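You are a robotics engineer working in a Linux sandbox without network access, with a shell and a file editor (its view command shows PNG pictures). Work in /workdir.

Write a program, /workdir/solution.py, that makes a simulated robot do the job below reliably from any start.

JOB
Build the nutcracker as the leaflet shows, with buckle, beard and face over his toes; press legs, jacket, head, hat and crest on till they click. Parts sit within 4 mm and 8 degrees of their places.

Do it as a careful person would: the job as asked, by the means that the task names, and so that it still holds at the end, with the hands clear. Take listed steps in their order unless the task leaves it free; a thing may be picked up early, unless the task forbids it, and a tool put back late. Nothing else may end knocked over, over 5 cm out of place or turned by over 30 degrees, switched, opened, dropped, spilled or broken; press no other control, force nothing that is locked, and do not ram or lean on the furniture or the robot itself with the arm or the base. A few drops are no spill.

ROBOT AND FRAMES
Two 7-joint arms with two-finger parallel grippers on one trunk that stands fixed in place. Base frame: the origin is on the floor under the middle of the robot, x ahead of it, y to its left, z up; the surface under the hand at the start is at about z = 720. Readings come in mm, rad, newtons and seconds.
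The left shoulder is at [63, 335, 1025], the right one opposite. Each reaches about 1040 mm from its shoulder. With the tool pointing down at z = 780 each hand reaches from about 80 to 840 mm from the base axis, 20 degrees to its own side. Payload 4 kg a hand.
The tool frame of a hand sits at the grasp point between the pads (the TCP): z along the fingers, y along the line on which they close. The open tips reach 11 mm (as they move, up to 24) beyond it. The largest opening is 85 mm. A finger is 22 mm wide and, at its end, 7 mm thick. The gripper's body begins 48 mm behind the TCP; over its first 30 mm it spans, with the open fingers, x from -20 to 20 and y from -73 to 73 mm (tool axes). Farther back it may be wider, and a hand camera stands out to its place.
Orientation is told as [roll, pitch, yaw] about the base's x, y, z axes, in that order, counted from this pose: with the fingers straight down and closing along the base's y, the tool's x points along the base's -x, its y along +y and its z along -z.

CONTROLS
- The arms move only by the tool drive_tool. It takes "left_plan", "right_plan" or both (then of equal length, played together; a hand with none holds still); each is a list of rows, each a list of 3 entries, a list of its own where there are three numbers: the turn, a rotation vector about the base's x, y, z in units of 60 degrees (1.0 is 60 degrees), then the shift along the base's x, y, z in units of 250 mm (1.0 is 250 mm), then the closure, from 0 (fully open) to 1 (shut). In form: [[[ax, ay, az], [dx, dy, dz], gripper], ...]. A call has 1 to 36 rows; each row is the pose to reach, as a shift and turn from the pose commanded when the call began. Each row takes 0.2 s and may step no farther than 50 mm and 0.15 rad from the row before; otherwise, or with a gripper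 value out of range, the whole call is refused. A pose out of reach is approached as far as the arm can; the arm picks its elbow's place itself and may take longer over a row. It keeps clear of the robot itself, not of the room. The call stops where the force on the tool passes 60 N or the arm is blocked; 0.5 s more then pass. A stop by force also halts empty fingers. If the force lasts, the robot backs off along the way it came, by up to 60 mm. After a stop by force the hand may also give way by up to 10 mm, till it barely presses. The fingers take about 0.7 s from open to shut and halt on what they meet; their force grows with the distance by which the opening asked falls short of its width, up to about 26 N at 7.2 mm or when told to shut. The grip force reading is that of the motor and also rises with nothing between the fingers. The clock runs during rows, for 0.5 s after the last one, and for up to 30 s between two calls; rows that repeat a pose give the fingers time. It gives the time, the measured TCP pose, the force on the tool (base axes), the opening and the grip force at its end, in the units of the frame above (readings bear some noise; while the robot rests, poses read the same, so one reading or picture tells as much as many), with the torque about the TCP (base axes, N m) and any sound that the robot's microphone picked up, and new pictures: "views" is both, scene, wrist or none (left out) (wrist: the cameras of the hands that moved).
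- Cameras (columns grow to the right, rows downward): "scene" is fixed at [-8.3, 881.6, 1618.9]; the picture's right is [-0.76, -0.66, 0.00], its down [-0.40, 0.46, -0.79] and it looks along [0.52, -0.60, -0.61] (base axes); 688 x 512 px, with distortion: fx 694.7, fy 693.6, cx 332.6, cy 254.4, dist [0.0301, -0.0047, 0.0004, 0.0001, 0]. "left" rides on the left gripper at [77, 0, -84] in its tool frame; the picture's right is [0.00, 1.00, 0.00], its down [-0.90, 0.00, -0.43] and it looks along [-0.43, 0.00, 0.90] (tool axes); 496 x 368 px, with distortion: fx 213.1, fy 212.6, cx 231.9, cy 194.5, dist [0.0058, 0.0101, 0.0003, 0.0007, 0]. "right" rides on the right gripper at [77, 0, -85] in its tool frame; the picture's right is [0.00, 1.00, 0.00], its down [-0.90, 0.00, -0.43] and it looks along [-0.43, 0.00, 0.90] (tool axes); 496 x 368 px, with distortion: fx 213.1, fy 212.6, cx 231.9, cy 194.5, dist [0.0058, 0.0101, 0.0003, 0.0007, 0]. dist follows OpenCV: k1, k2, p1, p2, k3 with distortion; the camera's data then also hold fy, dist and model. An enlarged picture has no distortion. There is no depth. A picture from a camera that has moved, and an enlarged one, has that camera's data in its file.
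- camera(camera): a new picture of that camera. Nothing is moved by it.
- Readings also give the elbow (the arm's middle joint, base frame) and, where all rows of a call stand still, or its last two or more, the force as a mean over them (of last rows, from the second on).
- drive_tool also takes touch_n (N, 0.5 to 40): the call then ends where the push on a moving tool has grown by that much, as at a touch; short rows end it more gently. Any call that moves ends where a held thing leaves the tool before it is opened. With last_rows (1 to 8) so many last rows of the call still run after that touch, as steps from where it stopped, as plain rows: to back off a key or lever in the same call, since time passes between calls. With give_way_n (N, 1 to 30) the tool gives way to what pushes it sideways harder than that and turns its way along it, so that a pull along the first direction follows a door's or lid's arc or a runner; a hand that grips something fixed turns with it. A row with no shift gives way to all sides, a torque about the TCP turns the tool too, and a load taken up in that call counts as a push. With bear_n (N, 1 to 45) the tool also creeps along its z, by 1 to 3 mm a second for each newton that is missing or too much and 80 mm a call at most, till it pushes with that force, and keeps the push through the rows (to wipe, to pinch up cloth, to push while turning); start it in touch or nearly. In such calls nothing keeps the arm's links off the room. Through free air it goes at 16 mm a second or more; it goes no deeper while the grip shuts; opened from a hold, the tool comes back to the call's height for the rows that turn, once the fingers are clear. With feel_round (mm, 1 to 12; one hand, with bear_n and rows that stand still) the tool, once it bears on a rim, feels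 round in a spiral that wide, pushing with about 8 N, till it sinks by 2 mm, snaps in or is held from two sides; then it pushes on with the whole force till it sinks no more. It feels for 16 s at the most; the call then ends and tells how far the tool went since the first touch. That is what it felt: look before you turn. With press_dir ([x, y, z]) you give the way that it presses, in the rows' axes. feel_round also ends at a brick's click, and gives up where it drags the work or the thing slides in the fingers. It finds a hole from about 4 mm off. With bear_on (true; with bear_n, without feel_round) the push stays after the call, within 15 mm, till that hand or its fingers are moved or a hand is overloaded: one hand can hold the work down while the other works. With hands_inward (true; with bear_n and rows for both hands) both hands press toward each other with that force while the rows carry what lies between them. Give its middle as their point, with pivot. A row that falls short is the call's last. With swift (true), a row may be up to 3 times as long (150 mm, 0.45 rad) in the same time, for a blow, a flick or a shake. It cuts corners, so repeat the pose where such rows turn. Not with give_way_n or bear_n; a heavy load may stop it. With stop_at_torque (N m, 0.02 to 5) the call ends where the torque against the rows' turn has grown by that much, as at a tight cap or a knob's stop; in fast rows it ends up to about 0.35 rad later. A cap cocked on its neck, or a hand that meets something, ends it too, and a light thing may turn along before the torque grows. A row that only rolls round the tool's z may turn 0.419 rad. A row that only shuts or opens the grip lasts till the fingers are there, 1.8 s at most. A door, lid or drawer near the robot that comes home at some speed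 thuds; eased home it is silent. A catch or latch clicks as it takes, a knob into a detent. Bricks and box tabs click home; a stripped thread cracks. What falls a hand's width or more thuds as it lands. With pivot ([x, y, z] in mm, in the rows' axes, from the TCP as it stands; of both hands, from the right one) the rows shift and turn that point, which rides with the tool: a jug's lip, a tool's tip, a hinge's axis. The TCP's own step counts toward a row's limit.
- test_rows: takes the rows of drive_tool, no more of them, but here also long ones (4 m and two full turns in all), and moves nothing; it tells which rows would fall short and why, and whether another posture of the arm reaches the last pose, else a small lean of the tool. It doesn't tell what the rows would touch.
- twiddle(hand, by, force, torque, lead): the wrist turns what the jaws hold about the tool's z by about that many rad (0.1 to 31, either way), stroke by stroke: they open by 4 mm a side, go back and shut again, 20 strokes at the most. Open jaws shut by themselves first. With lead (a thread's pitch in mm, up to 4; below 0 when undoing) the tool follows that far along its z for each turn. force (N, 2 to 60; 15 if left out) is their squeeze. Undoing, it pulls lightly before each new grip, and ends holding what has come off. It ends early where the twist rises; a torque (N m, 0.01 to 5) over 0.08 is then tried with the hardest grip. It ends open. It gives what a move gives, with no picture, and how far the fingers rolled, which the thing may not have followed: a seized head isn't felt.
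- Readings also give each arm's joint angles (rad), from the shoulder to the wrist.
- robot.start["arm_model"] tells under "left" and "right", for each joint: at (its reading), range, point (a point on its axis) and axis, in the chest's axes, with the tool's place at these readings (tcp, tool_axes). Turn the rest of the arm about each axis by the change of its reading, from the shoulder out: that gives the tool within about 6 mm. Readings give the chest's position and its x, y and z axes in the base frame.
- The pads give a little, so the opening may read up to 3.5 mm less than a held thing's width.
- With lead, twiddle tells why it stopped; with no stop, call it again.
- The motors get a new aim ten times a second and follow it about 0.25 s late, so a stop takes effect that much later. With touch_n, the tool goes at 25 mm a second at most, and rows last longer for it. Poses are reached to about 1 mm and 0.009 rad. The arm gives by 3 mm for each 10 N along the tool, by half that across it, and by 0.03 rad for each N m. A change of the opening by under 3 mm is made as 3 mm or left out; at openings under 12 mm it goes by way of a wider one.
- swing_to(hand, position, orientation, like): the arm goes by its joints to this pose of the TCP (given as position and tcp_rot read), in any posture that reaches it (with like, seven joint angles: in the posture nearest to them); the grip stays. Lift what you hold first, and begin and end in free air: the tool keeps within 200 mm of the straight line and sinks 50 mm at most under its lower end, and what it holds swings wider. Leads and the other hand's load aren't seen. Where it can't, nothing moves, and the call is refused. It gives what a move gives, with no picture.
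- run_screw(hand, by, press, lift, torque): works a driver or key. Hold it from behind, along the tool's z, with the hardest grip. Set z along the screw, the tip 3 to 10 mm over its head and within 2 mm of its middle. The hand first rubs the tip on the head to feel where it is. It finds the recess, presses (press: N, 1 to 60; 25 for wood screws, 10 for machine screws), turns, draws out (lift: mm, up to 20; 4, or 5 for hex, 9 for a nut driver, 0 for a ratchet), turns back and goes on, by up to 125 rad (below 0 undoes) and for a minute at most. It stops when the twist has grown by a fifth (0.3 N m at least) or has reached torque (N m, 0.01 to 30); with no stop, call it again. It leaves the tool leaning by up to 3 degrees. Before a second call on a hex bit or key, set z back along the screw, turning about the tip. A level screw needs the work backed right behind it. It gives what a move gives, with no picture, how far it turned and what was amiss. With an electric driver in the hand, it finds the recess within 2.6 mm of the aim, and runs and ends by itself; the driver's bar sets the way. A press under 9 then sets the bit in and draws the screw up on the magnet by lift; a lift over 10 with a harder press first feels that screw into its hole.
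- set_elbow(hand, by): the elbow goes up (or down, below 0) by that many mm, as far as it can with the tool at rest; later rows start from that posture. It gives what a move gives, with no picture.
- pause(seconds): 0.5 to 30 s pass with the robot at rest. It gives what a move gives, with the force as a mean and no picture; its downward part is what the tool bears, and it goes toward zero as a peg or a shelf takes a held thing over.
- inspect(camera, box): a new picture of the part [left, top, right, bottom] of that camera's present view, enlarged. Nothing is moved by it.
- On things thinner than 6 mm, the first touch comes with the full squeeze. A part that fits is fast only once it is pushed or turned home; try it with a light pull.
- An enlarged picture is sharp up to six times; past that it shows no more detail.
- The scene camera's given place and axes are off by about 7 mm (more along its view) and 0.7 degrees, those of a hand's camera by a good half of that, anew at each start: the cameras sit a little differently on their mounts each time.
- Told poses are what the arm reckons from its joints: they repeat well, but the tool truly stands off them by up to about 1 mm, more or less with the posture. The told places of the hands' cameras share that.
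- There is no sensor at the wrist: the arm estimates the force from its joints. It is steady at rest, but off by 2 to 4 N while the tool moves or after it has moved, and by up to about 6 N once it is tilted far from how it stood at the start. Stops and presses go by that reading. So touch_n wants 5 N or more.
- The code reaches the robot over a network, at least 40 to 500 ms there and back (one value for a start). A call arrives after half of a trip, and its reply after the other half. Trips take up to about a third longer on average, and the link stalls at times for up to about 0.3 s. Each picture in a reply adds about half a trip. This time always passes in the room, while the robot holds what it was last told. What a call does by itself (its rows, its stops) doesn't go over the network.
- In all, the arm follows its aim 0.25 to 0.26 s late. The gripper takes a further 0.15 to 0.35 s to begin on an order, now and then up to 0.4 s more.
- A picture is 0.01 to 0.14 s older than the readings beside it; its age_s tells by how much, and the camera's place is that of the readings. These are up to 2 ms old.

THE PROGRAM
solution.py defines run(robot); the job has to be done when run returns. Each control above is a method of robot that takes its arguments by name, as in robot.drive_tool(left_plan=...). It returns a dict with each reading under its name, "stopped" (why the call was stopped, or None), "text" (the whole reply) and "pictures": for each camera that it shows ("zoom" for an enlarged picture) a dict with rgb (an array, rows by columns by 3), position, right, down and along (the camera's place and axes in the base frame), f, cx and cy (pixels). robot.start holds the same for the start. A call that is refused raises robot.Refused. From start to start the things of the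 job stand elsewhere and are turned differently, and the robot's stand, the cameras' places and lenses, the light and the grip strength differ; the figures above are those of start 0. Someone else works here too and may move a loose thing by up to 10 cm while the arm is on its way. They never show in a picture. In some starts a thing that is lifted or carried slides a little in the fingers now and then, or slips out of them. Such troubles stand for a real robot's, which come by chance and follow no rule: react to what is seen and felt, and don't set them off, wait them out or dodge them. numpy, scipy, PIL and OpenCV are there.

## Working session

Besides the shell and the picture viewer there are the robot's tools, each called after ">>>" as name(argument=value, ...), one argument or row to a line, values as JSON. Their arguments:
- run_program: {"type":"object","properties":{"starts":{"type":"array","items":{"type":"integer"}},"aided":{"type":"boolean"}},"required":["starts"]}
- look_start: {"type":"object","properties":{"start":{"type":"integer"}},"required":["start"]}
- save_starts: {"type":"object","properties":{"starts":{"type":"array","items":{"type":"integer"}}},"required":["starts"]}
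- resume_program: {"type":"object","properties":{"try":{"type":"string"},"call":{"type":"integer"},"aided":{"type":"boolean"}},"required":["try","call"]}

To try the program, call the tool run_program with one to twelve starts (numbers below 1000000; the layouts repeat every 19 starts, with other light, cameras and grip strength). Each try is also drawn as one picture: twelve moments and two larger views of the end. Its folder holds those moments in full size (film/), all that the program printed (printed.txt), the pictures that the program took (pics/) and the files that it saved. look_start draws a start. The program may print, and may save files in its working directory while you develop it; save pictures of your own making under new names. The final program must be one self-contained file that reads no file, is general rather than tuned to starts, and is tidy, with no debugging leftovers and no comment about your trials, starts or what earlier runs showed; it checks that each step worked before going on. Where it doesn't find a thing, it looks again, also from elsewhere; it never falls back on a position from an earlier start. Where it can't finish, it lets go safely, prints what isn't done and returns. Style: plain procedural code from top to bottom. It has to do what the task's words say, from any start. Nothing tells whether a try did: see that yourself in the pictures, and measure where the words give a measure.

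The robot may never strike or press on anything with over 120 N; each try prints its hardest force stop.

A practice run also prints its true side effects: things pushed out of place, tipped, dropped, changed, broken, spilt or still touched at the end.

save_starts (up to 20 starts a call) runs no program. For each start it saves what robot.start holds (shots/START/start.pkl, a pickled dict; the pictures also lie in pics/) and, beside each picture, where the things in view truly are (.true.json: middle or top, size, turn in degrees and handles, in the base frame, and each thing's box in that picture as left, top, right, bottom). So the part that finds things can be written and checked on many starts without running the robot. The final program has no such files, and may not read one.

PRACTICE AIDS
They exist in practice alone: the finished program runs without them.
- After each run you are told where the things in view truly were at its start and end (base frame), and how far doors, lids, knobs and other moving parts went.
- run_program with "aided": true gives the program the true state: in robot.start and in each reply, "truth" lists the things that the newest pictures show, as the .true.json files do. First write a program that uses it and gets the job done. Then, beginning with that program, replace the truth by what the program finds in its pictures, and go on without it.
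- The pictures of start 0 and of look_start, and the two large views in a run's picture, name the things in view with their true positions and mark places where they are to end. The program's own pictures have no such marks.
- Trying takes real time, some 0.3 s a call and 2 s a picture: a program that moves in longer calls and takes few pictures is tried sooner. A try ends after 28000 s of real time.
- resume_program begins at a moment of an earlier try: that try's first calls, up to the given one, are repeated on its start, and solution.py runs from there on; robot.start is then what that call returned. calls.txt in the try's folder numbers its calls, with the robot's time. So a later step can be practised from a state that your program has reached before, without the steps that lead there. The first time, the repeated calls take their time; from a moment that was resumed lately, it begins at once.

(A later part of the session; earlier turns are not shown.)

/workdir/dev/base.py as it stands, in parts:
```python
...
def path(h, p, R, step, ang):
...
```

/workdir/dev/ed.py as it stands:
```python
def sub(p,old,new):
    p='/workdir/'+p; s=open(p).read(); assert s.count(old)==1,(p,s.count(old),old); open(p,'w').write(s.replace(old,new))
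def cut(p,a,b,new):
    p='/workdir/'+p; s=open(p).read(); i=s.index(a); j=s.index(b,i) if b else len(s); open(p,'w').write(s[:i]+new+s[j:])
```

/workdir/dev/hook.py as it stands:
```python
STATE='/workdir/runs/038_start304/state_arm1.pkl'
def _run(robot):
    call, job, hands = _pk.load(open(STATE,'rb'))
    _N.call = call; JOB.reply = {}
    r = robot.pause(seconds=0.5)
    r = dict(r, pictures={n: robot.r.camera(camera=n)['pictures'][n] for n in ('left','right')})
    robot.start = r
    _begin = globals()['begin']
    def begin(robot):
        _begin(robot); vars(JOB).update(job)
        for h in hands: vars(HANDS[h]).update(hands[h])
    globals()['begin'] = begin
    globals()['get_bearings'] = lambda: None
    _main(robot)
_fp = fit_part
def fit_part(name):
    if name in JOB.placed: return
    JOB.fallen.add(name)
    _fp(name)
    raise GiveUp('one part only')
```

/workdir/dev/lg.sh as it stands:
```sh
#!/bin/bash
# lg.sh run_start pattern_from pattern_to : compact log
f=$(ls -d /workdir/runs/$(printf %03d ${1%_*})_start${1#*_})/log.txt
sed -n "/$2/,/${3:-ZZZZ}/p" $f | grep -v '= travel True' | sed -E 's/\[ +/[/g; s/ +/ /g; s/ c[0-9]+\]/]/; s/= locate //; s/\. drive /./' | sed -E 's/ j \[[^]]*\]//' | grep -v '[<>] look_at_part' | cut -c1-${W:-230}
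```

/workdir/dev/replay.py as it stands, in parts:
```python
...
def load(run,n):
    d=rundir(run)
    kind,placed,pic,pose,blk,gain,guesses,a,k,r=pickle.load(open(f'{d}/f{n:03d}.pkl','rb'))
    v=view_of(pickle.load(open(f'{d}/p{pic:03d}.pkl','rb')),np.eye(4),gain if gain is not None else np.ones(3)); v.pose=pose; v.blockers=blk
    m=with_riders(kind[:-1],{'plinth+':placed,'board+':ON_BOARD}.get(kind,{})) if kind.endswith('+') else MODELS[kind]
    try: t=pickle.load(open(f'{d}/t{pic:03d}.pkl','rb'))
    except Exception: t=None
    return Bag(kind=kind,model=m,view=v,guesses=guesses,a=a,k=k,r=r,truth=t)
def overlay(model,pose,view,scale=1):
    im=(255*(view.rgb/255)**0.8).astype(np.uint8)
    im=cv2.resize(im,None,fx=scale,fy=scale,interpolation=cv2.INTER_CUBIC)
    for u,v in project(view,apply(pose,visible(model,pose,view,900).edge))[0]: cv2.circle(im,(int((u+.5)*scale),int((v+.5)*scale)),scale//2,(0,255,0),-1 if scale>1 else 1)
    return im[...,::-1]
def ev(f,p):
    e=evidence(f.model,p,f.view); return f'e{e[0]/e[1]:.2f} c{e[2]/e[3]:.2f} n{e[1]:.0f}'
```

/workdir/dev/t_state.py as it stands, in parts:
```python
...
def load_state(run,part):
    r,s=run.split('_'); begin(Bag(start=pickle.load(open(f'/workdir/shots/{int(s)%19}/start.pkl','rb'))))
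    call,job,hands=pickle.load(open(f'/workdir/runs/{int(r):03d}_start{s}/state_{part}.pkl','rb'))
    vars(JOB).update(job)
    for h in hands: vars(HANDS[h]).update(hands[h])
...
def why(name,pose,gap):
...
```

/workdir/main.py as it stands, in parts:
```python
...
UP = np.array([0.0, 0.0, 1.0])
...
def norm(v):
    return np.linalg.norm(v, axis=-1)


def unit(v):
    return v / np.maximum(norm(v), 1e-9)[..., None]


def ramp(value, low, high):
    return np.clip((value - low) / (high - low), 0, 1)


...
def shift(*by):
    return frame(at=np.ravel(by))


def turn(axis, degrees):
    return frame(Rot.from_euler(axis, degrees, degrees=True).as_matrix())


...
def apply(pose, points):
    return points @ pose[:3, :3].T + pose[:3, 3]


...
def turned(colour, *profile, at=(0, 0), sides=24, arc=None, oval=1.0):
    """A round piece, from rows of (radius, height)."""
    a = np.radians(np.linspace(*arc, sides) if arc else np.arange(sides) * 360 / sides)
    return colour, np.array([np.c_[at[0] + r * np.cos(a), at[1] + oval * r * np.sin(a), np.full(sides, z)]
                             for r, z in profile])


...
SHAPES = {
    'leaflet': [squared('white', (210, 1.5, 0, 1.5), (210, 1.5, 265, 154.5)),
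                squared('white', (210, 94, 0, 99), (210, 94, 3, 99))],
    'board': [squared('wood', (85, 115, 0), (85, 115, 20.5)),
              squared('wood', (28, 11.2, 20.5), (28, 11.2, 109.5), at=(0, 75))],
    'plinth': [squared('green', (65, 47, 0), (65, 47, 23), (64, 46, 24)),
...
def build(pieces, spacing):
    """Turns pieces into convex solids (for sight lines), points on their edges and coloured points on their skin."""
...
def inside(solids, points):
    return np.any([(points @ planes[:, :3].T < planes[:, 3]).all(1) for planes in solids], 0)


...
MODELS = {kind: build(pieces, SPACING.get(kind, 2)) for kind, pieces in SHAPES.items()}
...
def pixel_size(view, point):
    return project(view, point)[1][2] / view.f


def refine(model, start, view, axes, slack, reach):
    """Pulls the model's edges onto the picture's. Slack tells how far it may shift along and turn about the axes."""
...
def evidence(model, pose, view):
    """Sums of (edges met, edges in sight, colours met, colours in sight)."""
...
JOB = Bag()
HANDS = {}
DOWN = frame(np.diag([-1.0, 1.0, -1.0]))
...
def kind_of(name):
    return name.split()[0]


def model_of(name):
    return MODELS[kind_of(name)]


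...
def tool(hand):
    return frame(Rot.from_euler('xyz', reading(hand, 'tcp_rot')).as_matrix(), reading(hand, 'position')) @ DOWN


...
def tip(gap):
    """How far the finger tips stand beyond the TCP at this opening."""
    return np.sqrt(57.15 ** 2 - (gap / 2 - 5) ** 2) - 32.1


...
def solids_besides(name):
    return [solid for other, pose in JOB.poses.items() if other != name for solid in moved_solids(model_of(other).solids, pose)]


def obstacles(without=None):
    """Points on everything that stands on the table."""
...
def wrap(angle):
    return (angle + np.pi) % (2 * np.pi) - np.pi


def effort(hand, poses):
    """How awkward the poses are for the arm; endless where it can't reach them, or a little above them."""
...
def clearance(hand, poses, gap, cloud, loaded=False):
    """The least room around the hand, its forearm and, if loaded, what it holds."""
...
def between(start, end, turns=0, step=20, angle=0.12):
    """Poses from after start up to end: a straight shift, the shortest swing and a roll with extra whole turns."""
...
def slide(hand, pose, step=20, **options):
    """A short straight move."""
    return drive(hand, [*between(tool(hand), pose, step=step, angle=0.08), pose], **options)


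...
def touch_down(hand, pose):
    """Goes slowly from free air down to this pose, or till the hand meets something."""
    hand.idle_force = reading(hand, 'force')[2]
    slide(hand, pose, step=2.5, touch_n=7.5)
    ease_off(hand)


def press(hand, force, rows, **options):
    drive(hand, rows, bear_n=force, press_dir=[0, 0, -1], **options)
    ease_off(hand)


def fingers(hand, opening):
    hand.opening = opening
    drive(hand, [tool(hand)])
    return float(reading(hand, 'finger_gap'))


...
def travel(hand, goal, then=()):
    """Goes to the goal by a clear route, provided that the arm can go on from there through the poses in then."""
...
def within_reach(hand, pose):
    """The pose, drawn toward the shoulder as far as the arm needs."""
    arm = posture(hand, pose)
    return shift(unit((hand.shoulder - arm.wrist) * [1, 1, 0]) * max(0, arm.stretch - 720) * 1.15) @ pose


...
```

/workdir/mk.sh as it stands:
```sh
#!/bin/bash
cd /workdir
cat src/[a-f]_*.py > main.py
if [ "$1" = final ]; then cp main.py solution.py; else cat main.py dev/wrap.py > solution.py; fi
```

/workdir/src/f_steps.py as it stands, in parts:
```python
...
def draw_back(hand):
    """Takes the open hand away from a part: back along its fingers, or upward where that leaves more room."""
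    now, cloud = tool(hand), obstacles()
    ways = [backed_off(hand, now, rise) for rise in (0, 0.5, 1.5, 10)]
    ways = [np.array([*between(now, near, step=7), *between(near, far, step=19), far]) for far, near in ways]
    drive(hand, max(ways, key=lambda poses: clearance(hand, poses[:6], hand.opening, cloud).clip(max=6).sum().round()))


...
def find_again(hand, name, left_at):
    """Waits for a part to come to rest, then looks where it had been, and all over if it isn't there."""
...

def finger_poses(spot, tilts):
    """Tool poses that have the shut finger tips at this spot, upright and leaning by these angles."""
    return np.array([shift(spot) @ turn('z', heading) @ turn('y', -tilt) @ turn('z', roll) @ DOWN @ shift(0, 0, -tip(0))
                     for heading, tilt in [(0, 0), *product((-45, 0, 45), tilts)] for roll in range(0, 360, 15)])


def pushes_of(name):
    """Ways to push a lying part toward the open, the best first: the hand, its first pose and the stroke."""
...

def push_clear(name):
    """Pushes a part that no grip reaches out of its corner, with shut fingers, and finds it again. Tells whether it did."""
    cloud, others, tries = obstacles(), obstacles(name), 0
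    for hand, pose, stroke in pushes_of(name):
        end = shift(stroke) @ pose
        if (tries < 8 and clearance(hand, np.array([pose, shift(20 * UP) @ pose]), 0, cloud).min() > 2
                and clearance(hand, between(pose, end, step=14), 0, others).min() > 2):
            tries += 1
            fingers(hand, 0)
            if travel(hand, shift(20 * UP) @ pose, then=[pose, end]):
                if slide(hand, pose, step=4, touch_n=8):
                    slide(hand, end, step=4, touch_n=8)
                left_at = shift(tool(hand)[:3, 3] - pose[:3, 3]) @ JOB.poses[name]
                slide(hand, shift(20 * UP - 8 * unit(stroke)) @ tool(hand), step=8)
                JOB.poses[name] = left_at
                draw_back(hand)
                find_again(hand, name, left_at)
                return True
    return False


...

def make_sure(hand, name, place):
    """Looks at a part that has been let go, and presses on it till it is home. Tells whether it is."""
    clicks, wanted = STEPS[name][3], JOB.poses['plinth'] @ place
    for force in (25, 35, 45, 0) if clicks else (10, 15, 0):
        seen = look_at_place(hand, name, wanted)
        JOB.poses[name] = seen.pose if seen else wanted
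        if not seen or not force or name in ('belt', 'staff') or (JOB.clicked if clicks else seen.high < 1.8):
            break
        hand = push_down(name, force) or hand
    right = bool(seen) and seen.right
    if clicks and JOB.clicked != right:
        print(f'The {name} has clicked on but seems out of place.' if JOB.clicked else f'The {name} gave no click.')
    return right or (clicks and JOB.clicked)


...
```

View /tmp/a.png

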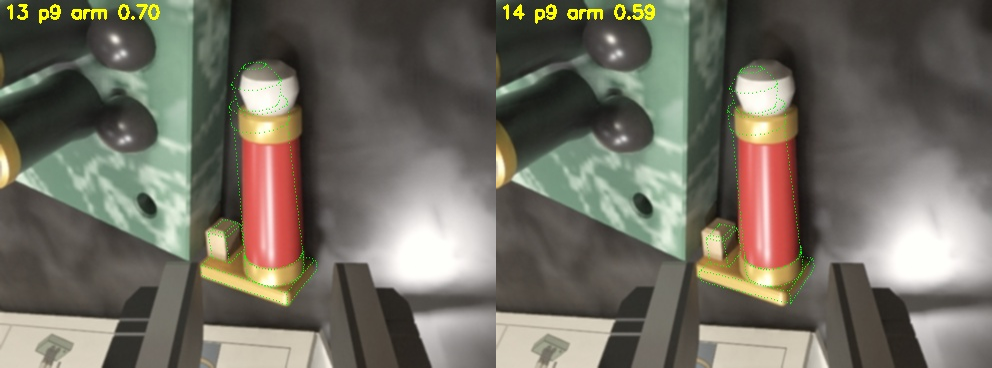

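```bash
cd /workdir && cat > /tmp/v.py <<'E'
import sys; sys.path.insert(0,'/workdir/dev')
from t_state import *
from replay import load
load_state('38_304','arm1'); name='arm 1'
JOB.poses[name]=load('39_304',13).r.pose; JOB.cramped=True
t=time.time(); P=pushes_of(name); print(len(P),time.time()-t)
cloud, others = obstacles(), obstacles(name)
from collections import Counter
best={}
for hand,pose,stroke in P:
    a=clearance(hand, np.array([pose, shift(20 * UP) @ pose]), 0, cloud).min(); b=clearance(hand, between(pose, shift(stroke)@pose, step=14), 0, others).min()
    k=(round(np.degrees(np.arctan2(stroke[1],stroke[0]))),round(pose[2,3]+tip(0)*pose[2,2]))
    if min(a,b)>best.get(k,(-99,))[0]: best[k]=(min(a,b),a,b,hand.name,why(name,pose,0))
for k in sorted(best): print(k,np.array(best[k][:3]),best[k][3:])
print(time.time()-t)
E
python3 /tmp/v.py
```

```text
3648 0.4384419918060303
(20, 728) [-6.  -6.  -4.1] ('left', ['plinth/b0:-3.6', 'plinth/b1:-5.6', 'plinth/b2:-5.7', 'skirt/b2:6.4', 'skirt/b3:6.7', 'skirt/b4:5.8'])
(20, 735) [-6.2 -6.2 -3.7] ('left', ['leg 2/b2:5.8', 'belt/b3:-5.3', 'belt/b4:5.4', 'plinth/b0:-3.7', 'plinth/b1:-6.0', 'plinth/b2:-1.3', 'jacket/b3:-1.3', 'skirt/b2:-0.4', 'skirt/b3:-2.4', 'skirt/b4:-3.0'])
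(40, 728) [-6.1 -6.1 -3.5] ('left', ['leg 1/b2:7.6', 'belt/b7:0.1', 'plinth/b0:-3.7', 'plinth/b1:-6.8', 'plinth/b2:-5.7', 'plinth/b4:8.0', 'jacket/b7:5.1', 'skirt/b7:-1.7'])
(40, 735) [-5.8 -5.8 -3.1] ('left', ['leg 1/b2:6.2', 'belt/b7:-1.9', 'plinth/b0:-3.7', 'plinth/b1:-5.8', 'plinth/b2:-3.0', 'jacket/b7:2.7', 'skirt/b7:0.4'])
(60, 728) [-5.7 -5.7 -1.1] ('left', ['leg 1/b2:3.7', 'leg 1/b3:6.0', 'leg 1/b4:1.5', 'leg 2/b2:4.1', 'belt/b7:-3.6', 'plinth/b0:-3.7', 'plinth/b1:-5.7', 'plinth/b2:-5.4', 'plinth/b4:8.5', 'jacket/b7:4.5', 'skirt/b7:-4.6'])
(60, 735) [-5.9 -5.9 -0.9] ('left', ['leg 1/b2:3.3', 'leg 1/b3:5.7', 'leg 1/b4:1.2', 'leg 2/b2:3.9', 'belt/b7:-4.3', 'plinth/b0:-3.7', 'plinth/b1:-6.4', 'plinth/b2:-1.4', 'jacket/b7:0.6', 'skirt/b7:-2.4'])
(80, 728) [-8.3 -8.3 -7.9] ('left', ['leg 2/b2:6.6', 'leg 2/b3:7.1', 'leg 2/b4:7.1', 'belt/b3:-1.8', 'belt/b5:-7.0', 'belt/b6:0.3', 'belt/b7:-1.7', 'plinth/b0:-3.6', 'plinth/b1:-6.2', 'jacket/b3:8.7', 'jacket/b5:-8.5', 'jacket/b6:-8.5', 'jacket/b7:-1.7', 'skirt/b2:-0.3', 'skirt/b3:-5.4', 'skirt/b4:-5.4', 'skirt/b5:0.3', 'skirt/b6:5.8', 'skirt/b7:-1.4'])
(80, 735) [-8.3 -8.3 -7.9] ('left', ['leg 2/b2:6.6', 'leg 2/b3:7.3', 'leg 2/b4:7.1', 'belt/b3:-5.8', 'belt/b5:-3.7', 'belt/b6:7.3', 'belt/b7:-1.7', 'plinth/b0:-3.6', 'plinth/b1:-3.6', 'jacket/b3:1.7', 'jacket/b5:-8.5', 'jacket/b6:-8.5', 'jacket/b7:-2.0', 'skirt/b2:-2.9', 'skirt/b3:-5.0', 'skirt/b4:-5.4', 'skirt/b5:5.3', 'skirt/b6:5.8', 'skirt/b7:1.3'])
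(100, 728) [-6.1 -6.1 -5.3] ('left', ['belt/b3:-0.8', 'belt/b5:2.7', 'belt/b6:6.6', 'plinth/b0:-3.7', 'plinth/b1:-5.9', 'jacket/b3:8.7', 'jacket/b5:1.3', 'jacket/b6:4.8', 'skirt/b2:6.0', 'skirt/b3:-0.5', 'skirt/b4:2.0', 'skirt/b5:3.2'])
(100, 735) [-4.4 -3.7 -4.4] ('left', ['belt/b3:-0.8', 'belt/b5:2.7', 'belt/b6:7.7', 'plinth/b0:-3.7', 'plinth/b1:-3.6', 'jacket/b3:3.5', 'jacket/b5:1.3', 'jacket/b6:4.8', 'skirt/b2:6.0', 'skirt/b3:-0.4', 'skirt/b4:2.0', 'skirt/b5:7.3'])
(120, 728) [-3.6  3.  -3.6] ('left', ['leaflet/b8:4.6', 'plinth/b0:6.4', 'plinth/b1:3.3'])
(120, 735) [-2.9  2.7 -2.9] ('left', ['plinth/b0:8.8', 'plinth/b1:4.2'])
(140, 728) [-2.7  0.8 -2.7] ('left', ['leaflet/b0:8.0', 'belt/b7:3.7', 'jacket/b6:3.8', 'jacket/b7:2.0', 'skirt/b7:5.5'])
(140, 735) [-1.4 -1.4  0.5] ('left', ['leg 1/b3:6.3', 'belt/b6:5.8', 'belt/b7:4.2', 'plinth/b1:8.1', 'plinth/b2:4.1', 'jacket/b7:3.6', 'skirt/b3:7.8', 'skirt/b5:4.5', 'skirt/b6:6.1', 'skirt/b7:8.2'])
100.48796033859253
```

```bash
cd /workdir && cat > /tmp/e1.py <<'E'
import sys; sys.path.insert(0,'/workdir/dev')
from ed import *
cut('src/f_steps.py','def finger_poses','def make_sure','''def put_finger_on(name, spot, tilts, stroke=np.zeros(3)):
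    """Rests shut fingers on this spot of a part, with room for the stroke. Gives the hand, or None if neither gets there."""
    poses = np.array([shift(spot) @ turn('z', heading) @ turn('y', -tilt) @ turn('z', roll) @ DOWN @ shift(0, 0, -tip(0))
                      for heading, tilt in [(0, 0), *product((-45, 0, 45), tilts)] for roll in range(0, 360, 15)])
    cloud, options = obstacles(name), []
    for hand in HANDS.values():
        room = np.min([clearance(hand, shift(share * stroke) @ poses, 0, cloud) for share in (0, 0.5, 1)], 0)
        costs = effort(hand, poses) + 4 * np.degrees(np.arccos(-poses[:, 2, 2])) ** 2 / max(tilts) ** 2 + 9 * ramp(room, 6, 1)
        options += [(cost, hand, pose) for cost, pose in zip(costs, poses) if cost < 9]
    for _, hand, pose in sorted(options, key=lambda option: option[0])[:6]:
        fingers(hand, 0)
        if travel(hand, shift(15 * UP) @ pose, then=[pose, shift(stroke) @ pose]):
            touch_down(hand, shift(-5 * UP) @ pose)
            return hand


def lift_finger(hand):
    slide(hand, within_reach(hand, shift(35 * UP) @ tool(hand)), step=10)


def drag_clear(name):
    """Drags a part that no grip reaches toward the open, under shut fingers, and finds it again. Tells whether it did."""
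    points = apply(JOB.poses[name], model_of(name).skin)
    centre, cloud, solids, options = points.mean(0), obstacles(name), solids_besides(name), []
    top = np.r_[centre[:2], points[norm((points - centre)[:, :2]) < 8, 2].max()]
    for heading in range(0, 360, 30):
        stroke = 45 * turn('z', heading)[:3, 0]
        room = cloud.tree.query(centre + stroke + np.outer((15, 60, 120), UP))[0].mean()
        if all(inside(solids, points[::5] + share * stroke + 2 * UP).mean() < 0.05 for share in (0.3, 0.6, 1)):
            options.append((room - max(0, 610 - (centre + stroke)[0]) * 2, stroke))
    for _, stroke in sorted(options, key=lambda option: -option[0])[:3]:
        if hand := put_finger_on(name, top - 3 * unit(stroke), (20, 40), stroke):
            press(hand, 5, between(tool(hand), shift(stroke) @ tool(hand), step=4))
            lift_finger(hand)
            JOB.poses[name] = shift(0.8 * stroke) @ JOB.poses[name]
            draw_back(hand)
            find_again(hand, name, JOB.poses[name])
            return True
    return False


def push_down(name, force):
    """Presses on the top of a part with shut fingers. Gives the hand that did."""
    spot = apply(JOB.poses[name], np.array([-8 * (kind_of(name) == 'arm'), 0, model_of(name).corners[:, 2].max()]))
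    if hand := put_finger_on(name, spot, (10, 20)):
        press(hand, force, [tool(hand)] * 8)
        lift_finger(hand)
        fingers(hand, 85)
    return hand


''')
sub('src/f_steps.py','push_clear(name)','drag_clear(name)')
sub('dev/wrap.py','push_clear','drag_clear')
E
python3 /tmp/e1.py && ./mk.sh
```

```text
(no output)
```

>>> resume_program(
  try="038_start304",
  call=252,
  aided=true,
)

```text
start 304: the program ran to its end; ended at 851 s after 131 calls; force stops 0; side effects: none; picture: runs/040_start304/film.png
truly, at the start (base frame, mm): nutcracker plinth middle [642.0, 133.0, 738.0], turned 151.0 degrees; coat skirt middle [625.0, -17.0, 746.0], turned 1.0 degrees; buckled belt middle [693.0, 403.0, 746.0], turned -97.0 degrees; sleeved arm middle [754.0, 318.0, 795.0], turned -97.0 degrees; sleeved arm middle [762.0, 381.0, 795.0], turned 83.0 degrees; parade staff middle [634.0, 405.0, 810.0], turned -97.0 degrees; booted leg middle [592.0, 309.0, 780.0], turned -97.0 degrees; booted leg middle [652.0, 302.0, 780.0], turned -97.0 degrees; braided jacket middle [641.0, -351.0, 747.0], turned 136.0 degrees; painted head middle [761.0, -334.0, 746.0], turned -55.0 degrees; tall hat middle [676.0, -111.0, 744.0], turned 117.0 degrees; hat crest middle [584.0, -220.0, 729.0], turned -123.0 degrees; nutcracker leaflet middle [860.0, -41.0, 853.0], turned -91.0 degrees; nutcracker parts board middle [684.0, 359.0, 775.0], turned -97.0 degrees
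truly, at the end (base frame, mm): nutcracker plinth middle [642.0, 133.0, 738.0], turned 151.0 degrees; coat skirt middle [642.0, 133.0, 838.0], turned 150.0 degrees; buckled belt middle [642.0, 134.0, 846.0], turned 150.0 degrees; sleeved arm middle [614.0, 149.0, 874.0], turned 150.0 degrees; sleeved arm middle [762.0, 381.0, 795.0], turned 83.0 degrees; parade staff middle [634.0, 405.0, 810.0], turned -97.0 degrees; booted leg middle [629.0, 140.0, 784.0], turned 165.0 degrees; booted leg middle [655.0, 126.0, 784.0], turned -30.0 degrees; braided jacket middle [639.0, 129.0, 890.0], turned 150.0 degrees; painted head middle [761.0, -334.0, 746.0], turned -55.0 degrees; tall hat middle [676.0, -111.0, 744.0], turned 117.0 degrees; hat crest middle [584.0, -220.0, 729.0], turned -123.0 degrees; nutcracker parts board middle [684.0, 359.0, 775.0], turned -97.0 degrees
solution.py:1807: RuntimeWarning: invalid value encountered in arccos
  costs = effort(hand, poses) + 4 * np.degrees(np.arccos(-poses[:, 2, 2])) ** 2 / max(tilts) ** 2 + 9 * ramp(room, 6, 1)
solution.py:1974: UserWarning: Gimbal lock detected. Setting third angle to zero since it is not possible to uniquely determine all angles.
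  if show is not None: _log('=', name, show(r, *a, **k))
Stopped: one part only. Not done: arm 2, head, hat, crest, staff.
```

```bash
cd /workdir && W=150 dev/lg.sh 40_304 '> drag_clear' | grep -v -E '\] ?\.[lr] [0-9]+ \[' | head -90
```

```text
[240 t512] > drag_clear arm 1
[245 t547] .l 10 {'touch_n': 7.5} [695.4 183.9 761.3] F [-0.6 -0.2 3.2] gap 0.0 
[247 t551] .l 12 {'bear_n': 5} [717.7 223.6 761.5] F [-1. -1.3 3. ] gap 0.0 
[251 t561] . pause l 0 {'seconds': 2} [687.7 252.3 846.9] F [0.1 -1.7 1.2] gap 0.0 
[252 t564] f12 p9 arm q0.34 e0.27 c0.47 n3 [737.1 178.3 738.8]zyz[-27. 83. 88.] ERR [-2.7 15. 4.5] yaw -9 tilt 83/89
[252 t564] f13 p9 arm q0.52 e0.49 c0.58 n195 [746.6 182.5 730.9]zyz[-17.4 89.3 -93.6] ERR [4.3 13.9 0.5] yaw -179 tilt 89/89
[252 t564] f14 p9 arm q0.61 e0.55 c0.72 n100 [745.3 163.9 727.6]zyz[-28.1 87.9 81.1] ERR [5.6 1.4 -3.7] yaw -10 tilt 88/89
[252 t564] > search_for arm 1
[256 t576] > find arm 1
[256 t576] < find False
[259 t579] > find arm 1
[260 t579] f15 p12 arm 1+ q0.75 e0.68 c0.86 n193 [741.8 167.6 731.9]zyz[-17.2 88.5 89.6] 
[260 t579] f16 p12 arm q0.77 e0.72 c0.85 n100 [740. 169.2 737. ]zyz[-17.4 88.7 90. ] ERR [-2.3 0.7 6.3] yaw 1 tilt 89/89
[260 t579] < find True
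[260 t579] < drag_clear True
[260 t579] = plan None
[260 t579] = plan None
[260 t579] > drag_clear arm 1
[264 t598] .l 9 {'touch_n': 7.5} [719.1 175.7 764.4] F [-0.9 1.2 6.5] gap 0.0 
[267 t604] .l 12 {'bear_n': 5} [740.9 214.9 765. ] F [-1.5 -1.3 0.7] gap 0.0 
[270 t611] . pause l 0 {'seconds': 2} [741.3 214.6 865.6] F [-0.2 0.4 1.1] gap 0.0 
[271 t614] f17 p13 arm q0.47 e0.32 c0.85 n3 [754.3 189.8 731.5]zyz[-11.4 88.9 84.8] ERR [-1.9 -2.3 -7.2] yaw 11 tilt 89/84
[271 t614] f18 p13 arm q0.81 e0.72 c0.96 n195 [755.9 189.5 742.4]zyz[-14. 81.3 36.1] ERR [0.4 -1.2 -0.9] yaw -3 tilt 81/84
[271 t614] f19 p13 arm q0.82 e0.77 c0.91 n100 [757.5 189.4 748.3]zyz[-14.9 85.9 33. ] ERR [1.8 -0.7 7.7] yaw 2 tilt 86/84
[271 t614] < drag_clear True
[271 t614] = plan arm 1 left w19.5 lean0 tilt 22 at [720.9 206.2 750.9] goal None end [595. 0. 726.2]zyz[90. 180. 0.]
[271 t614] > take arm 1
[275 t633] f20 p14 arm q0.77 e0.76 c0.79 n3 [755.1 189.2 742. ]zyz[-15.3 84.5 34. ] ERR [-0.4 -0.6 0.6] yaw -0 tilt 84/84
[275 t633] f21 p14 arm q0.78 e0.75 c0.81 n195 [756.2 188.7 741.2]zyz[-15.6 84.7 34.2] ERR [0.7 -1. -0. ] yaw -0 tilt 85/84
[275 t633] f22 p14 arm q0.72 e0.67 c0.81 n100 [754.9 189.2 741.6]zyz[-15.5 91.1 36.8] ERR [-0.7 -0.4 4.2] yaw 9 tilt 91/84
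[276 t633] .l 16 {'touch_n': 10} [722.2 206.3 751.3] F [-1.4 -0.1 3.4] gap 34.1 
[277 t642] f23 p15 arm q0.74 e0.72 c0.76 n3 [756.5 189. 741. ]zyz[-15.2 86.9 34.8] ERR [0.8 -0.9 1. ] yaw 3 tilt 87/84
[282 t649] f24 p16 arm q0.75 e0.71 c0.83 n1 [756.4 189.1 768.8]zyz[-14.6 87.4 34.4] ERR [0.6 -1.2 1.2] yaw 5 tilt 87/84
[282 t649] f25 p16 arm q0.77 e0.73 c0.83 n170 [755.4 189.4 769.1]zyz[-14.8 88.2 33.8] ERR [-0.3 -0.7 2. ] yaw 5 tilt 88/84
[282 t649] f26 p16 arm q0.78 e0.75 c0.83 n96 [754.2 189.7 769.6]zyz[-15.2 89.1 31.9] ERR [-1.5 -0.1 3. ] yaw 6 tilt 89/84
[282 t649] = look_at_load True hold [32.3 -5.1 -22.7]zyz[0.8 102.1 44.6]
[282 t649] = plan arm 1 left w20.9 lean0 tilt 78 at [580.2 7.1 762.6] goal None end [595. 0. 726.2]zyz[90. 180. 0.]
[282 t649] > set_down left
[285 t673] > holds_steady left
[286 t673] f27 p17 arm q0.77 e0.67 c0.95 n1 [595.6 -0.4 750.7]zyz[-3. 179.3 -93.2] ERR [0.2 0.6 -1.4] yaw -4 tilt 179/177
[286 t673] f28 p17 arm q0.77 e0.67 c0.95 n170 [595.2 -0.1 752.2]zyz[-21. 178. -111.3] ERR [-0.9 1.3 0. ] yaw -4 tilt 178/177
[286 t673] f29 p17 arm q0.74 e0.64 c0.93 n96 [596. -1.6 746.4]zyz[107. 174.1 7.4] ERR [2. -4.1 -5.8] yaw 6 tilt 174/177
[286 t673] = look_at_load True hold [32.5 -5.3 -23.3]zyz[0.4 102.7 44.5]
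[286 t673] < holds_steady True
[288 t676] .l 6 {'touch_n': 7.5} [580.1 7. 762.9] F [-1. -1.6 4.8] gap 20.9 
[291 t684] = plan arm 1 right w21.1 lean0 tilt 50 at [595. -19. 755.7] goal None end [670. -191.5 739.8]zyz[90. 74. 180.]
[291 t684] > take arm 1
[291 t684] > park left
[296 t699] f30 p18 arm q0.78 e0.69 c0.93 n3 [593.2 5.1 726.7]zyz[88.2 176.2 -4.7] ERR [1.1 0.8 0.5] yaw -2 tilt 176/180
[296 t699] f31 p18 arm q0.80 e0.73 c0.92 n195 [593.3 4.4 728. ]zyz[87.2 173.7 -5.4] ERR [1.1 -1.4 1.7] yaw -2 tilt 174/180
[296 t699] f32 p18 arm q0.44 e0.36 c0.59 n100 [584.5 89. 778.1]zyz[86.4 46.9 -94.6] ERR [-9.1 61.5 -6.8] yaw 78 tilt 47/180
[296 t699] = plan arm 1 right w20.1 lean0 tilt 56 at [593.9 -18.6 763. ] goal None end [670. -191.5 739.8]zyz[90. 74. 180.]
[296 t699] > take arm 1
[299 t712] f33 p19 arm q0.85 e0.79 c0.93 n3 [593. 3.6 728.3]zyz[87.9 174.9 -5.1] ERR [0.9 -1.5 2.1] yaw -2 tilt 175/180
[299 t712] f34 p19 arm q0.82 e0.75 c0.94 n195 [593.1 5.1 728.8]zyz[88.9 171.7 -3.2] ERR [1.1 -1.9 2.3] yaw -3 tilt 172/180
[299 t712] f35 p19 arm q0.50 e0.39 c0.71 n100 [553. 257.8 741.8]zyz[178.2 90.7 -42.8] ERR [-174.1 -124.3 -52.8] yaw 4 tilt 91/3
[300 t712] .r 17 {'touch_n': 10} [594.2 -19.5 762.7] F [1.1 1. -0.2] gap 35.3 
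[301 t721] f36 p20 arm q0.77 e0.70 c0.88 n3 [592.4 6.4 728.1]zyz[90.2 175.3 -5.6] ERR [0.4 1.5 1.9] yaw 1 tilt 175/180
[302 t724] = plan arm 1 right w20.1 lean0 tilt 70 at [594.8 -19.3 760. ] goal None end [636.3 -292.6 739.8]zyz[105. 74. 180.]
[302 t724] > take arm 1
[306 t735] f37 p21 arm q0.81 e0.74 c0.94 n3 [592.5 0.8 729.5]zyz[96.6 174.8 2. ] ERR [0.9 -4.3 3.2] yaw -0 tilt 175/180
[306 t735] f38 p21 arm q0.81 e0.74 c0.93 n195 [591.8 1.1 729.4]zyz[98.6 174.5 -0.4] ERR [0.3 -4.2 3.1] yaw 4 tilt 175/180
[306 t735] f39 p21 arm q0.52 e0.48 c0.60 n100 [596.1 -30.7 738.2]zyz[-82.8 120.2 178.6] ERR [0.3 -2.8 -5.2] yaw 5 tilt 120/180
[307 t735] .r 16 {'touch_n': 10} [595.8 -24.5 760.7] F [0.3 -0.8 0.6] gap 35.3 
[308 t745] f40 p22 arm q0.81 e0.74 c0.91 n3 [592. 1.3 729.8]zyz[102.3 175.5 6.8] ERR [0.6 -3.3 3.6] yaw 0 tilt 175/180
[313 t752] f41 p23 arm q0.76 e0.67 c0.92 n1 [591.5 1.2 758.1]zyz[100.5 175.6 5.1] ERR [-0. -3.5 3.9] yaw 0 tilt 176/180
[313 t752] f42 p23 arm q0.77 e0.68 c0.94 n170 [591.3 0.8 756.8]zyz[125.4 177.9 29.8] ERR [0.1 -2.3 2.7] yaw 1 tilt 178/180
[313 t752] f43 p23 arm q0.82 e0.75 c0.94 n96 [591.8 -2.3 766.2]zyz[99.1 174.8 -1.6] ERR [0.3 -7.4 12. ] yaw 6 tilt 175/180
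[313 t752] = look_at_load True hold [14.6 -0.5 -28.8]zyz[0.4 115.9 174.9]
[313 t752] = plan arm 1 right w21.1 lean0 tilt 42 at [671.2 -221.6 751.5] goal None end [670. -191.5 739.8]zyz[90. 74. 180.]
[313 t752] > set_down right
[316 t766] > holds_steady right
[317 t766] f44 p24 arm q0.78 e0.74 c0.84 n1 [668.6 -191.4 764. ]zyz[90.7 74.7 179.6] ERR [1. -13.1 1.8] yaw -17 tilt 75/69
[317 t766] f45 p24 arm q0.79 e0.75 c0.84 n170 [668.6 -191.4 763.9]zyz[90.7 74.8 179.8] ERR [1. -13. 1.8] yaw -16 tilt 75/69
[317 t766] f46 p24 arm q0.78 e0.74 c0.84 n96 [668.4 -189.8 764. ]zyz[90.6 74.4 -178.3] ERR [0.7 -11.4 1.6] yaw -9 tilt 74/69
[317 t766] = look_at_load True hold [14.5 0. -29.2]zyz[0.7 116.2 175. ]
[317 t766] < holds_steady True
[319 t770] .r 6 {'touch_n': 7.5} [671.4 -221.7 753.4] F [1.4 -0.6 4.4] gap 21.1 
[322 t777] = plan arm 1 left w21.8 lean0 tilt 49 at [670. -184.1 766.2] goal 0 end [613.9 147.9 909.9][0. 0. 150.4]
[322 t777] > take arm 1
[322 t777] > park right
[327 t787] f47 p25 arm q0.81 e0.72 c0.96 n3 [667.7 -179.8 740. ]zyz[91.2 72.8 -179.9] ERR [0.4 -0.1 -1.3] yaw -1 tilt 73/74
[327 t787] f48 p25 arm q0.81 e0.72 c0.96 n195 [667.7 -179.8 740. ]zyz[91.2 72.8 -179.9] ERR [0.4 -0.1 -1.3] yaw -1 tilt 73/74
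[327 t787] f49 p25 arm q0.82 e0.74 c0.96 n100 [667.7 -179.9 739.8]zyz[91.8 72.9 179.8] ERR [0.8 -0.2 -1.5] yaw -1 tilt 73/74
[327 t787] = plan arm 1 left w21.8 lean0 tilt 48 at [667.6 -172.9 766.5] goal 0 end [613.9 147.9 909.9][0. 0. 150.4]
[327 t787] > take arm 1
[330 t795] f50 p26 arm q0.84 e0.76 c0.96 n3 [667.4 -179.7 739.9]zyz[91.5 72.9 179.9] ERR [0.3 -0. -1.4] yaw -1 tilt 73/74
[330 t795] f51 p26 arm q0.84 e0.76 c0.96 n195 [667.4 -179.7 739.9]zyz[91.6 72.9 179.9] ERR [0.4 -0. -1.4] yaw -1 tilt 73/74
[330 t795] f52 p26 arm q0.83 e0.75 c0.96 n100 [667.5 -179.7 739.9]zyz[91.9 72.9 179.8] ERR [0.5 -0. -1.4] yaw -1 tilt 73/74
[331 t795] .l 17 {'touch_n': 10} [667. -173. 765.5] F [0.7 1. 1.5] gap 34.3 
```

```bash
cd /workdir && cat > /tmp/v.py <<'E'
import sys; sys.path.insert(0,'/workdir/dev')
from replay import *
ims=[]
for run,n in (('39_304',13),('40_304',21),('40_304',33),('40_304',50)):
    f=load(run,n); p=refine(MODELS['arm'],f.r.pose,f.view,np.eye(3),np.array([9,9,9,9,9,9.]),4)
    print(ev(f,f.r.pose),ev(f,p),[t for t in f.truth if 'arm' in t['name']][0])
    ims.append(overlay(MODELS['arm'],p,f.view,2))
cv2.imwrite('/tmp/a.png',np.vstack([np.hstack(ims[:2]),np.hstack(ims[2:])]))
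E
python3 /tmp/v.py
```

```text
e0.62 c0.82 n411 e0.76 c0.85 n412 {'name': 'sleeved arm', 'centre': [698.0, 174.0, 730.0], 'size': [38.0, 22.0, 83.0], 'yaw': 69.0, 'tilt': 89, 'foot_top_z': [718.0, 742.0]}
e0.75 c0.81 n424 e0.79 c0.78 n424 {'name': 'sleeved arm', 'centre': [722.0, 199.0, 738.0], 'size': [38.0, 22.0, 83.0], 'yaw': 67.0, 'tilt': 84, 'foot_top_z': [712.0, 764.0]}
e0.79 c0.93 n297 e0.79 c0.93 n314 {'name': 'sleeved arm', 'centre': [592.0, 2.0, 761.0], 'size': [38.0, 22.0, 83.0], 'yaw': -85.0, 'tilt': 180, 'foot_top_z': [720.0, 803.0]}
e0.76 c0.96 n250 e0.76 c0.96 n250 {'name': 'sleeved arm', 'centre': [668.0, -213.0, 731.0], 'size': [38.0, 22.0, 83.0], 'yaw': -88.0, 'tilt': 74, 'foot_top_z': [701.0, 760.0]}
```

View /tmp/a.png

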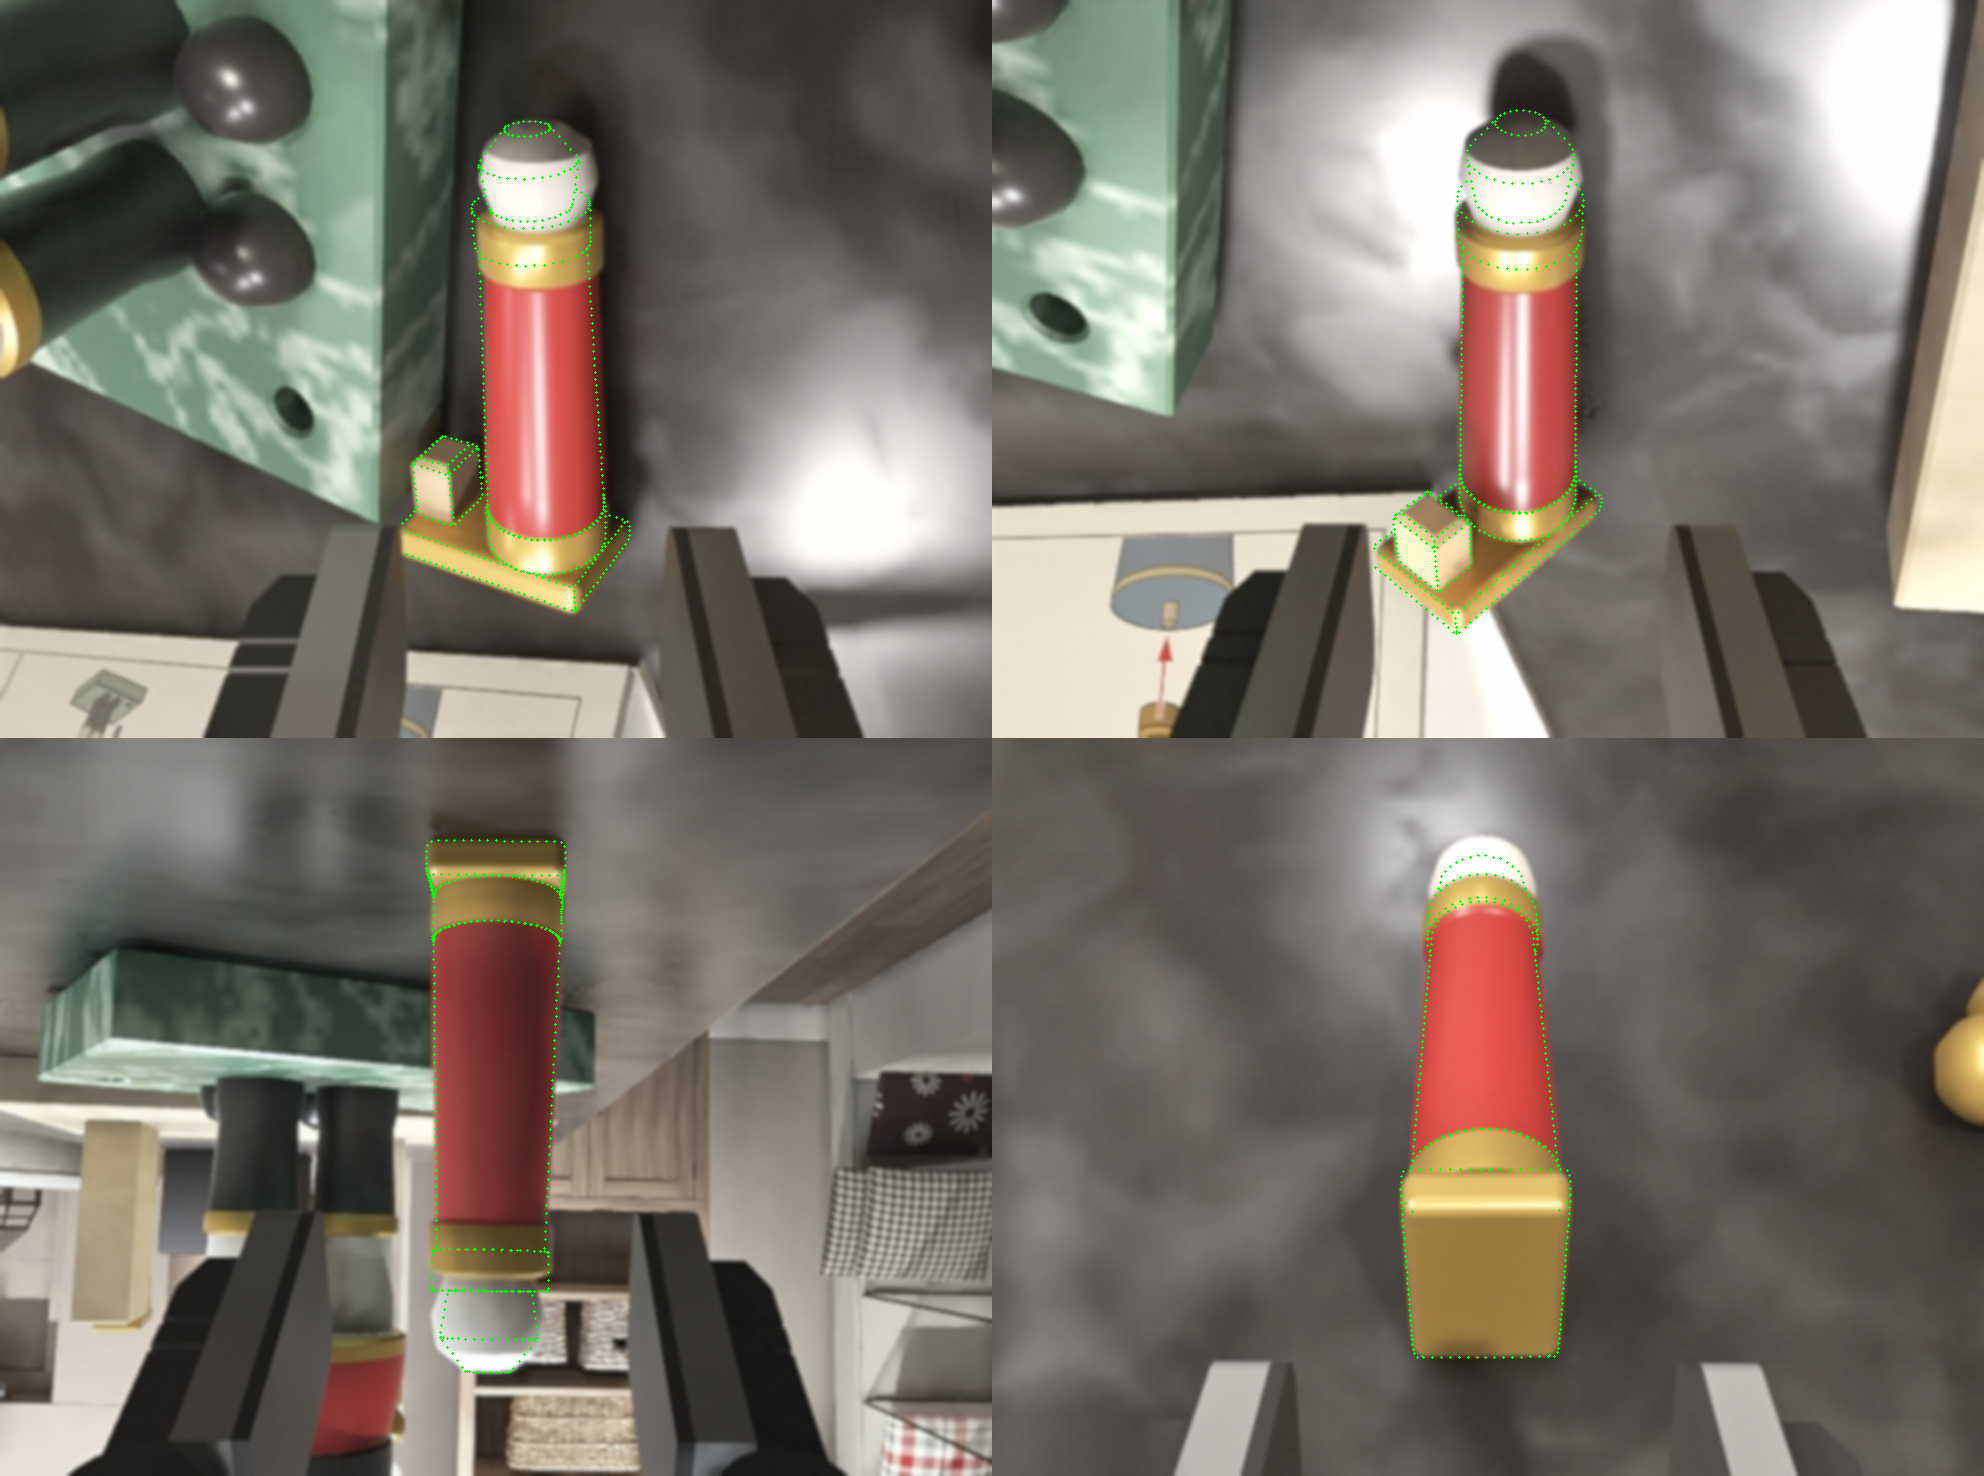

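```bash
cd /workdir && cat > dev/t_arm.py <<'E'
import sys,re; sys.path.insert(0,'/workdir/dev')
from replay import *
np.set_printoptions(precision=2)
shots=[]
for log in sorted(glob.glob('/workdir/runs/0[34]*/log.txt')):
    run=log.split('/')[-2]; run=run[:3]+'_'+run[9:]; seen=set(); n=0
    for l in open(log):
        m=re.search(r'locate f(\d+) p(\d+) arm q(\d.\d\d).*tilt (\d+)/(\d+)',l)
        if not m or float(m.group(3))<0.7 or m.group(2) in seen or abs(int(m.group(4))-int(m.group(5)))>6: continue
        if int(m.group(5))<30: continue
        seen.add(m.group(2)); f=load(run,int(m.group(1)))
        if pixel_size(f.view,f.r.pose[:3,3])<0.45: shots.append((run,int(m.group(1)),f.view,f.r.pose))
shots=shots[::1+len(shots)//24]; print(len(shots),[s[:2] for s in shots])
def make(x):
    top,cz0,cz1,cr,sr,nr,z1,r1,z2,r2,r3,dx,sr0=x
    P=SHAPES['arm'][:2]+[turned('gold',(10.6,top),(10.6,0),at=(7.7,0),sides=20),turned('red',(sr,cz0),(sr0,top),at=(7.7,0),sides=20),turned('gold',(cr,cz1),(cr,cz0),at=(7.7,0),sides=20),
       turned('white',(r3,-76),(r2,z2),(r1,z1),(nr,cz1),at=(7.7,0),sides=16)]
    P=[(c,r.copy()) for c,r in P]
    for c,r in P[2:]: r[...,0]+=dx*(-r[...,2]/76)
    return build(P,2)
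x=np.array([-7.4,-56,-62,9.2,8.4,7,-67,8.5,-72,7,4,0,10.4])
def score(x,refit=False):
    m=make(x); out=0
    for i,(run,n,v,p) in enumerate(shots):
        if refit: p=refine(m,p,v,np.eye(3),np.array([9,9,9,9,9,9.]),2.5); shots[i]=(run,n,v,p)
        e=evidence(m,p,v); out+=np.array([e[0]/e[1],e[2]/e[3]])
    return out/len(shots)
print('old',np.mean([(lambda e:(e[0]/e[1],e[2]/e[3]))(evidence(MODELS['arm'],p,v)) for _,_,v,p in shots],0))
for it,step in enumerate((1.5,1,1,0.5,0.5,0.3)):
    best=score(x,True)@[1,0.5]
    for k in range(len(x)):
        for d in (step,-step):
            while True:
                y=x.copy(); y[k]+=d*(0.5 if k in (3,4,5,7,9,10,12) else 1); s=score(y)@[1,0.5]
                if s<=best+1e-4: break
                best,x=s,y
    print(it,score(x),x,flush=True)
m=make(x); cv2.imwrite('/tmp/a.png',np.vstack([np.hstack([overlay(m,p,v) for _,_,v,p in shots[i:i+8:2]]) for i in (0,8)]))
E
timeout 550 python3 dev/t_arm.py
```

```text
22 [('030_8', 121), ('030_8', 132), ('030_8', 141), ('030_8', 150), ('035_115', 92), ('035_115', 99), ('035_115', 111), ('038_301', 114), ('038_301', 124), ('038_301', 136), ('038_305', 102), ('038_305', 112), ('038_305', 120), ('038_305', 132), ('038_305', 143), ('038_305', 155), ('038_305', 167), ('038_305', 177), ('040_304', 18), ('040_304', 27), ('040_304', 37), ('040_304', 47)]
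old [0.74 0.9 ]
0 [0.82 0.92] [ -7.4  -53.   -60.5    9.2    9.15   7.   -67.     8.5  -72.     7.     3.25   0.    10.4 ]
1 [0.91 0.94] [ -7.4  -53.   -60.5    9.2    9.15   7.   -68.     8.5  -72.     7.5    2.25   0.    10.4 ]
2 [0.92 0.94] [ -7.4  -53.   -60.5    9.2    9.15   6.5  -67.     8.5  -72.     7.5    1.75   0.    10.4 ]
3 [0.92 0.94] [ -7.4  -53.   -60.5    9.2    9.15   6.25 -66.5    8.5  -72.     7.75   1.75   0.    10.4 ]
4 [0.92 0.95] [ -7.4  -53.   -60.5    9.2    9.15   6.25 -66.5    8.5  -72.     7.75   1.75   0.    10.4 ]
5 [0.92 0.95] [ -7.4  -53.   -60.5    9.2    9.15   6.25 -66.2    8.65 -72.     7.75   1.75   0.    10.4 ]
```

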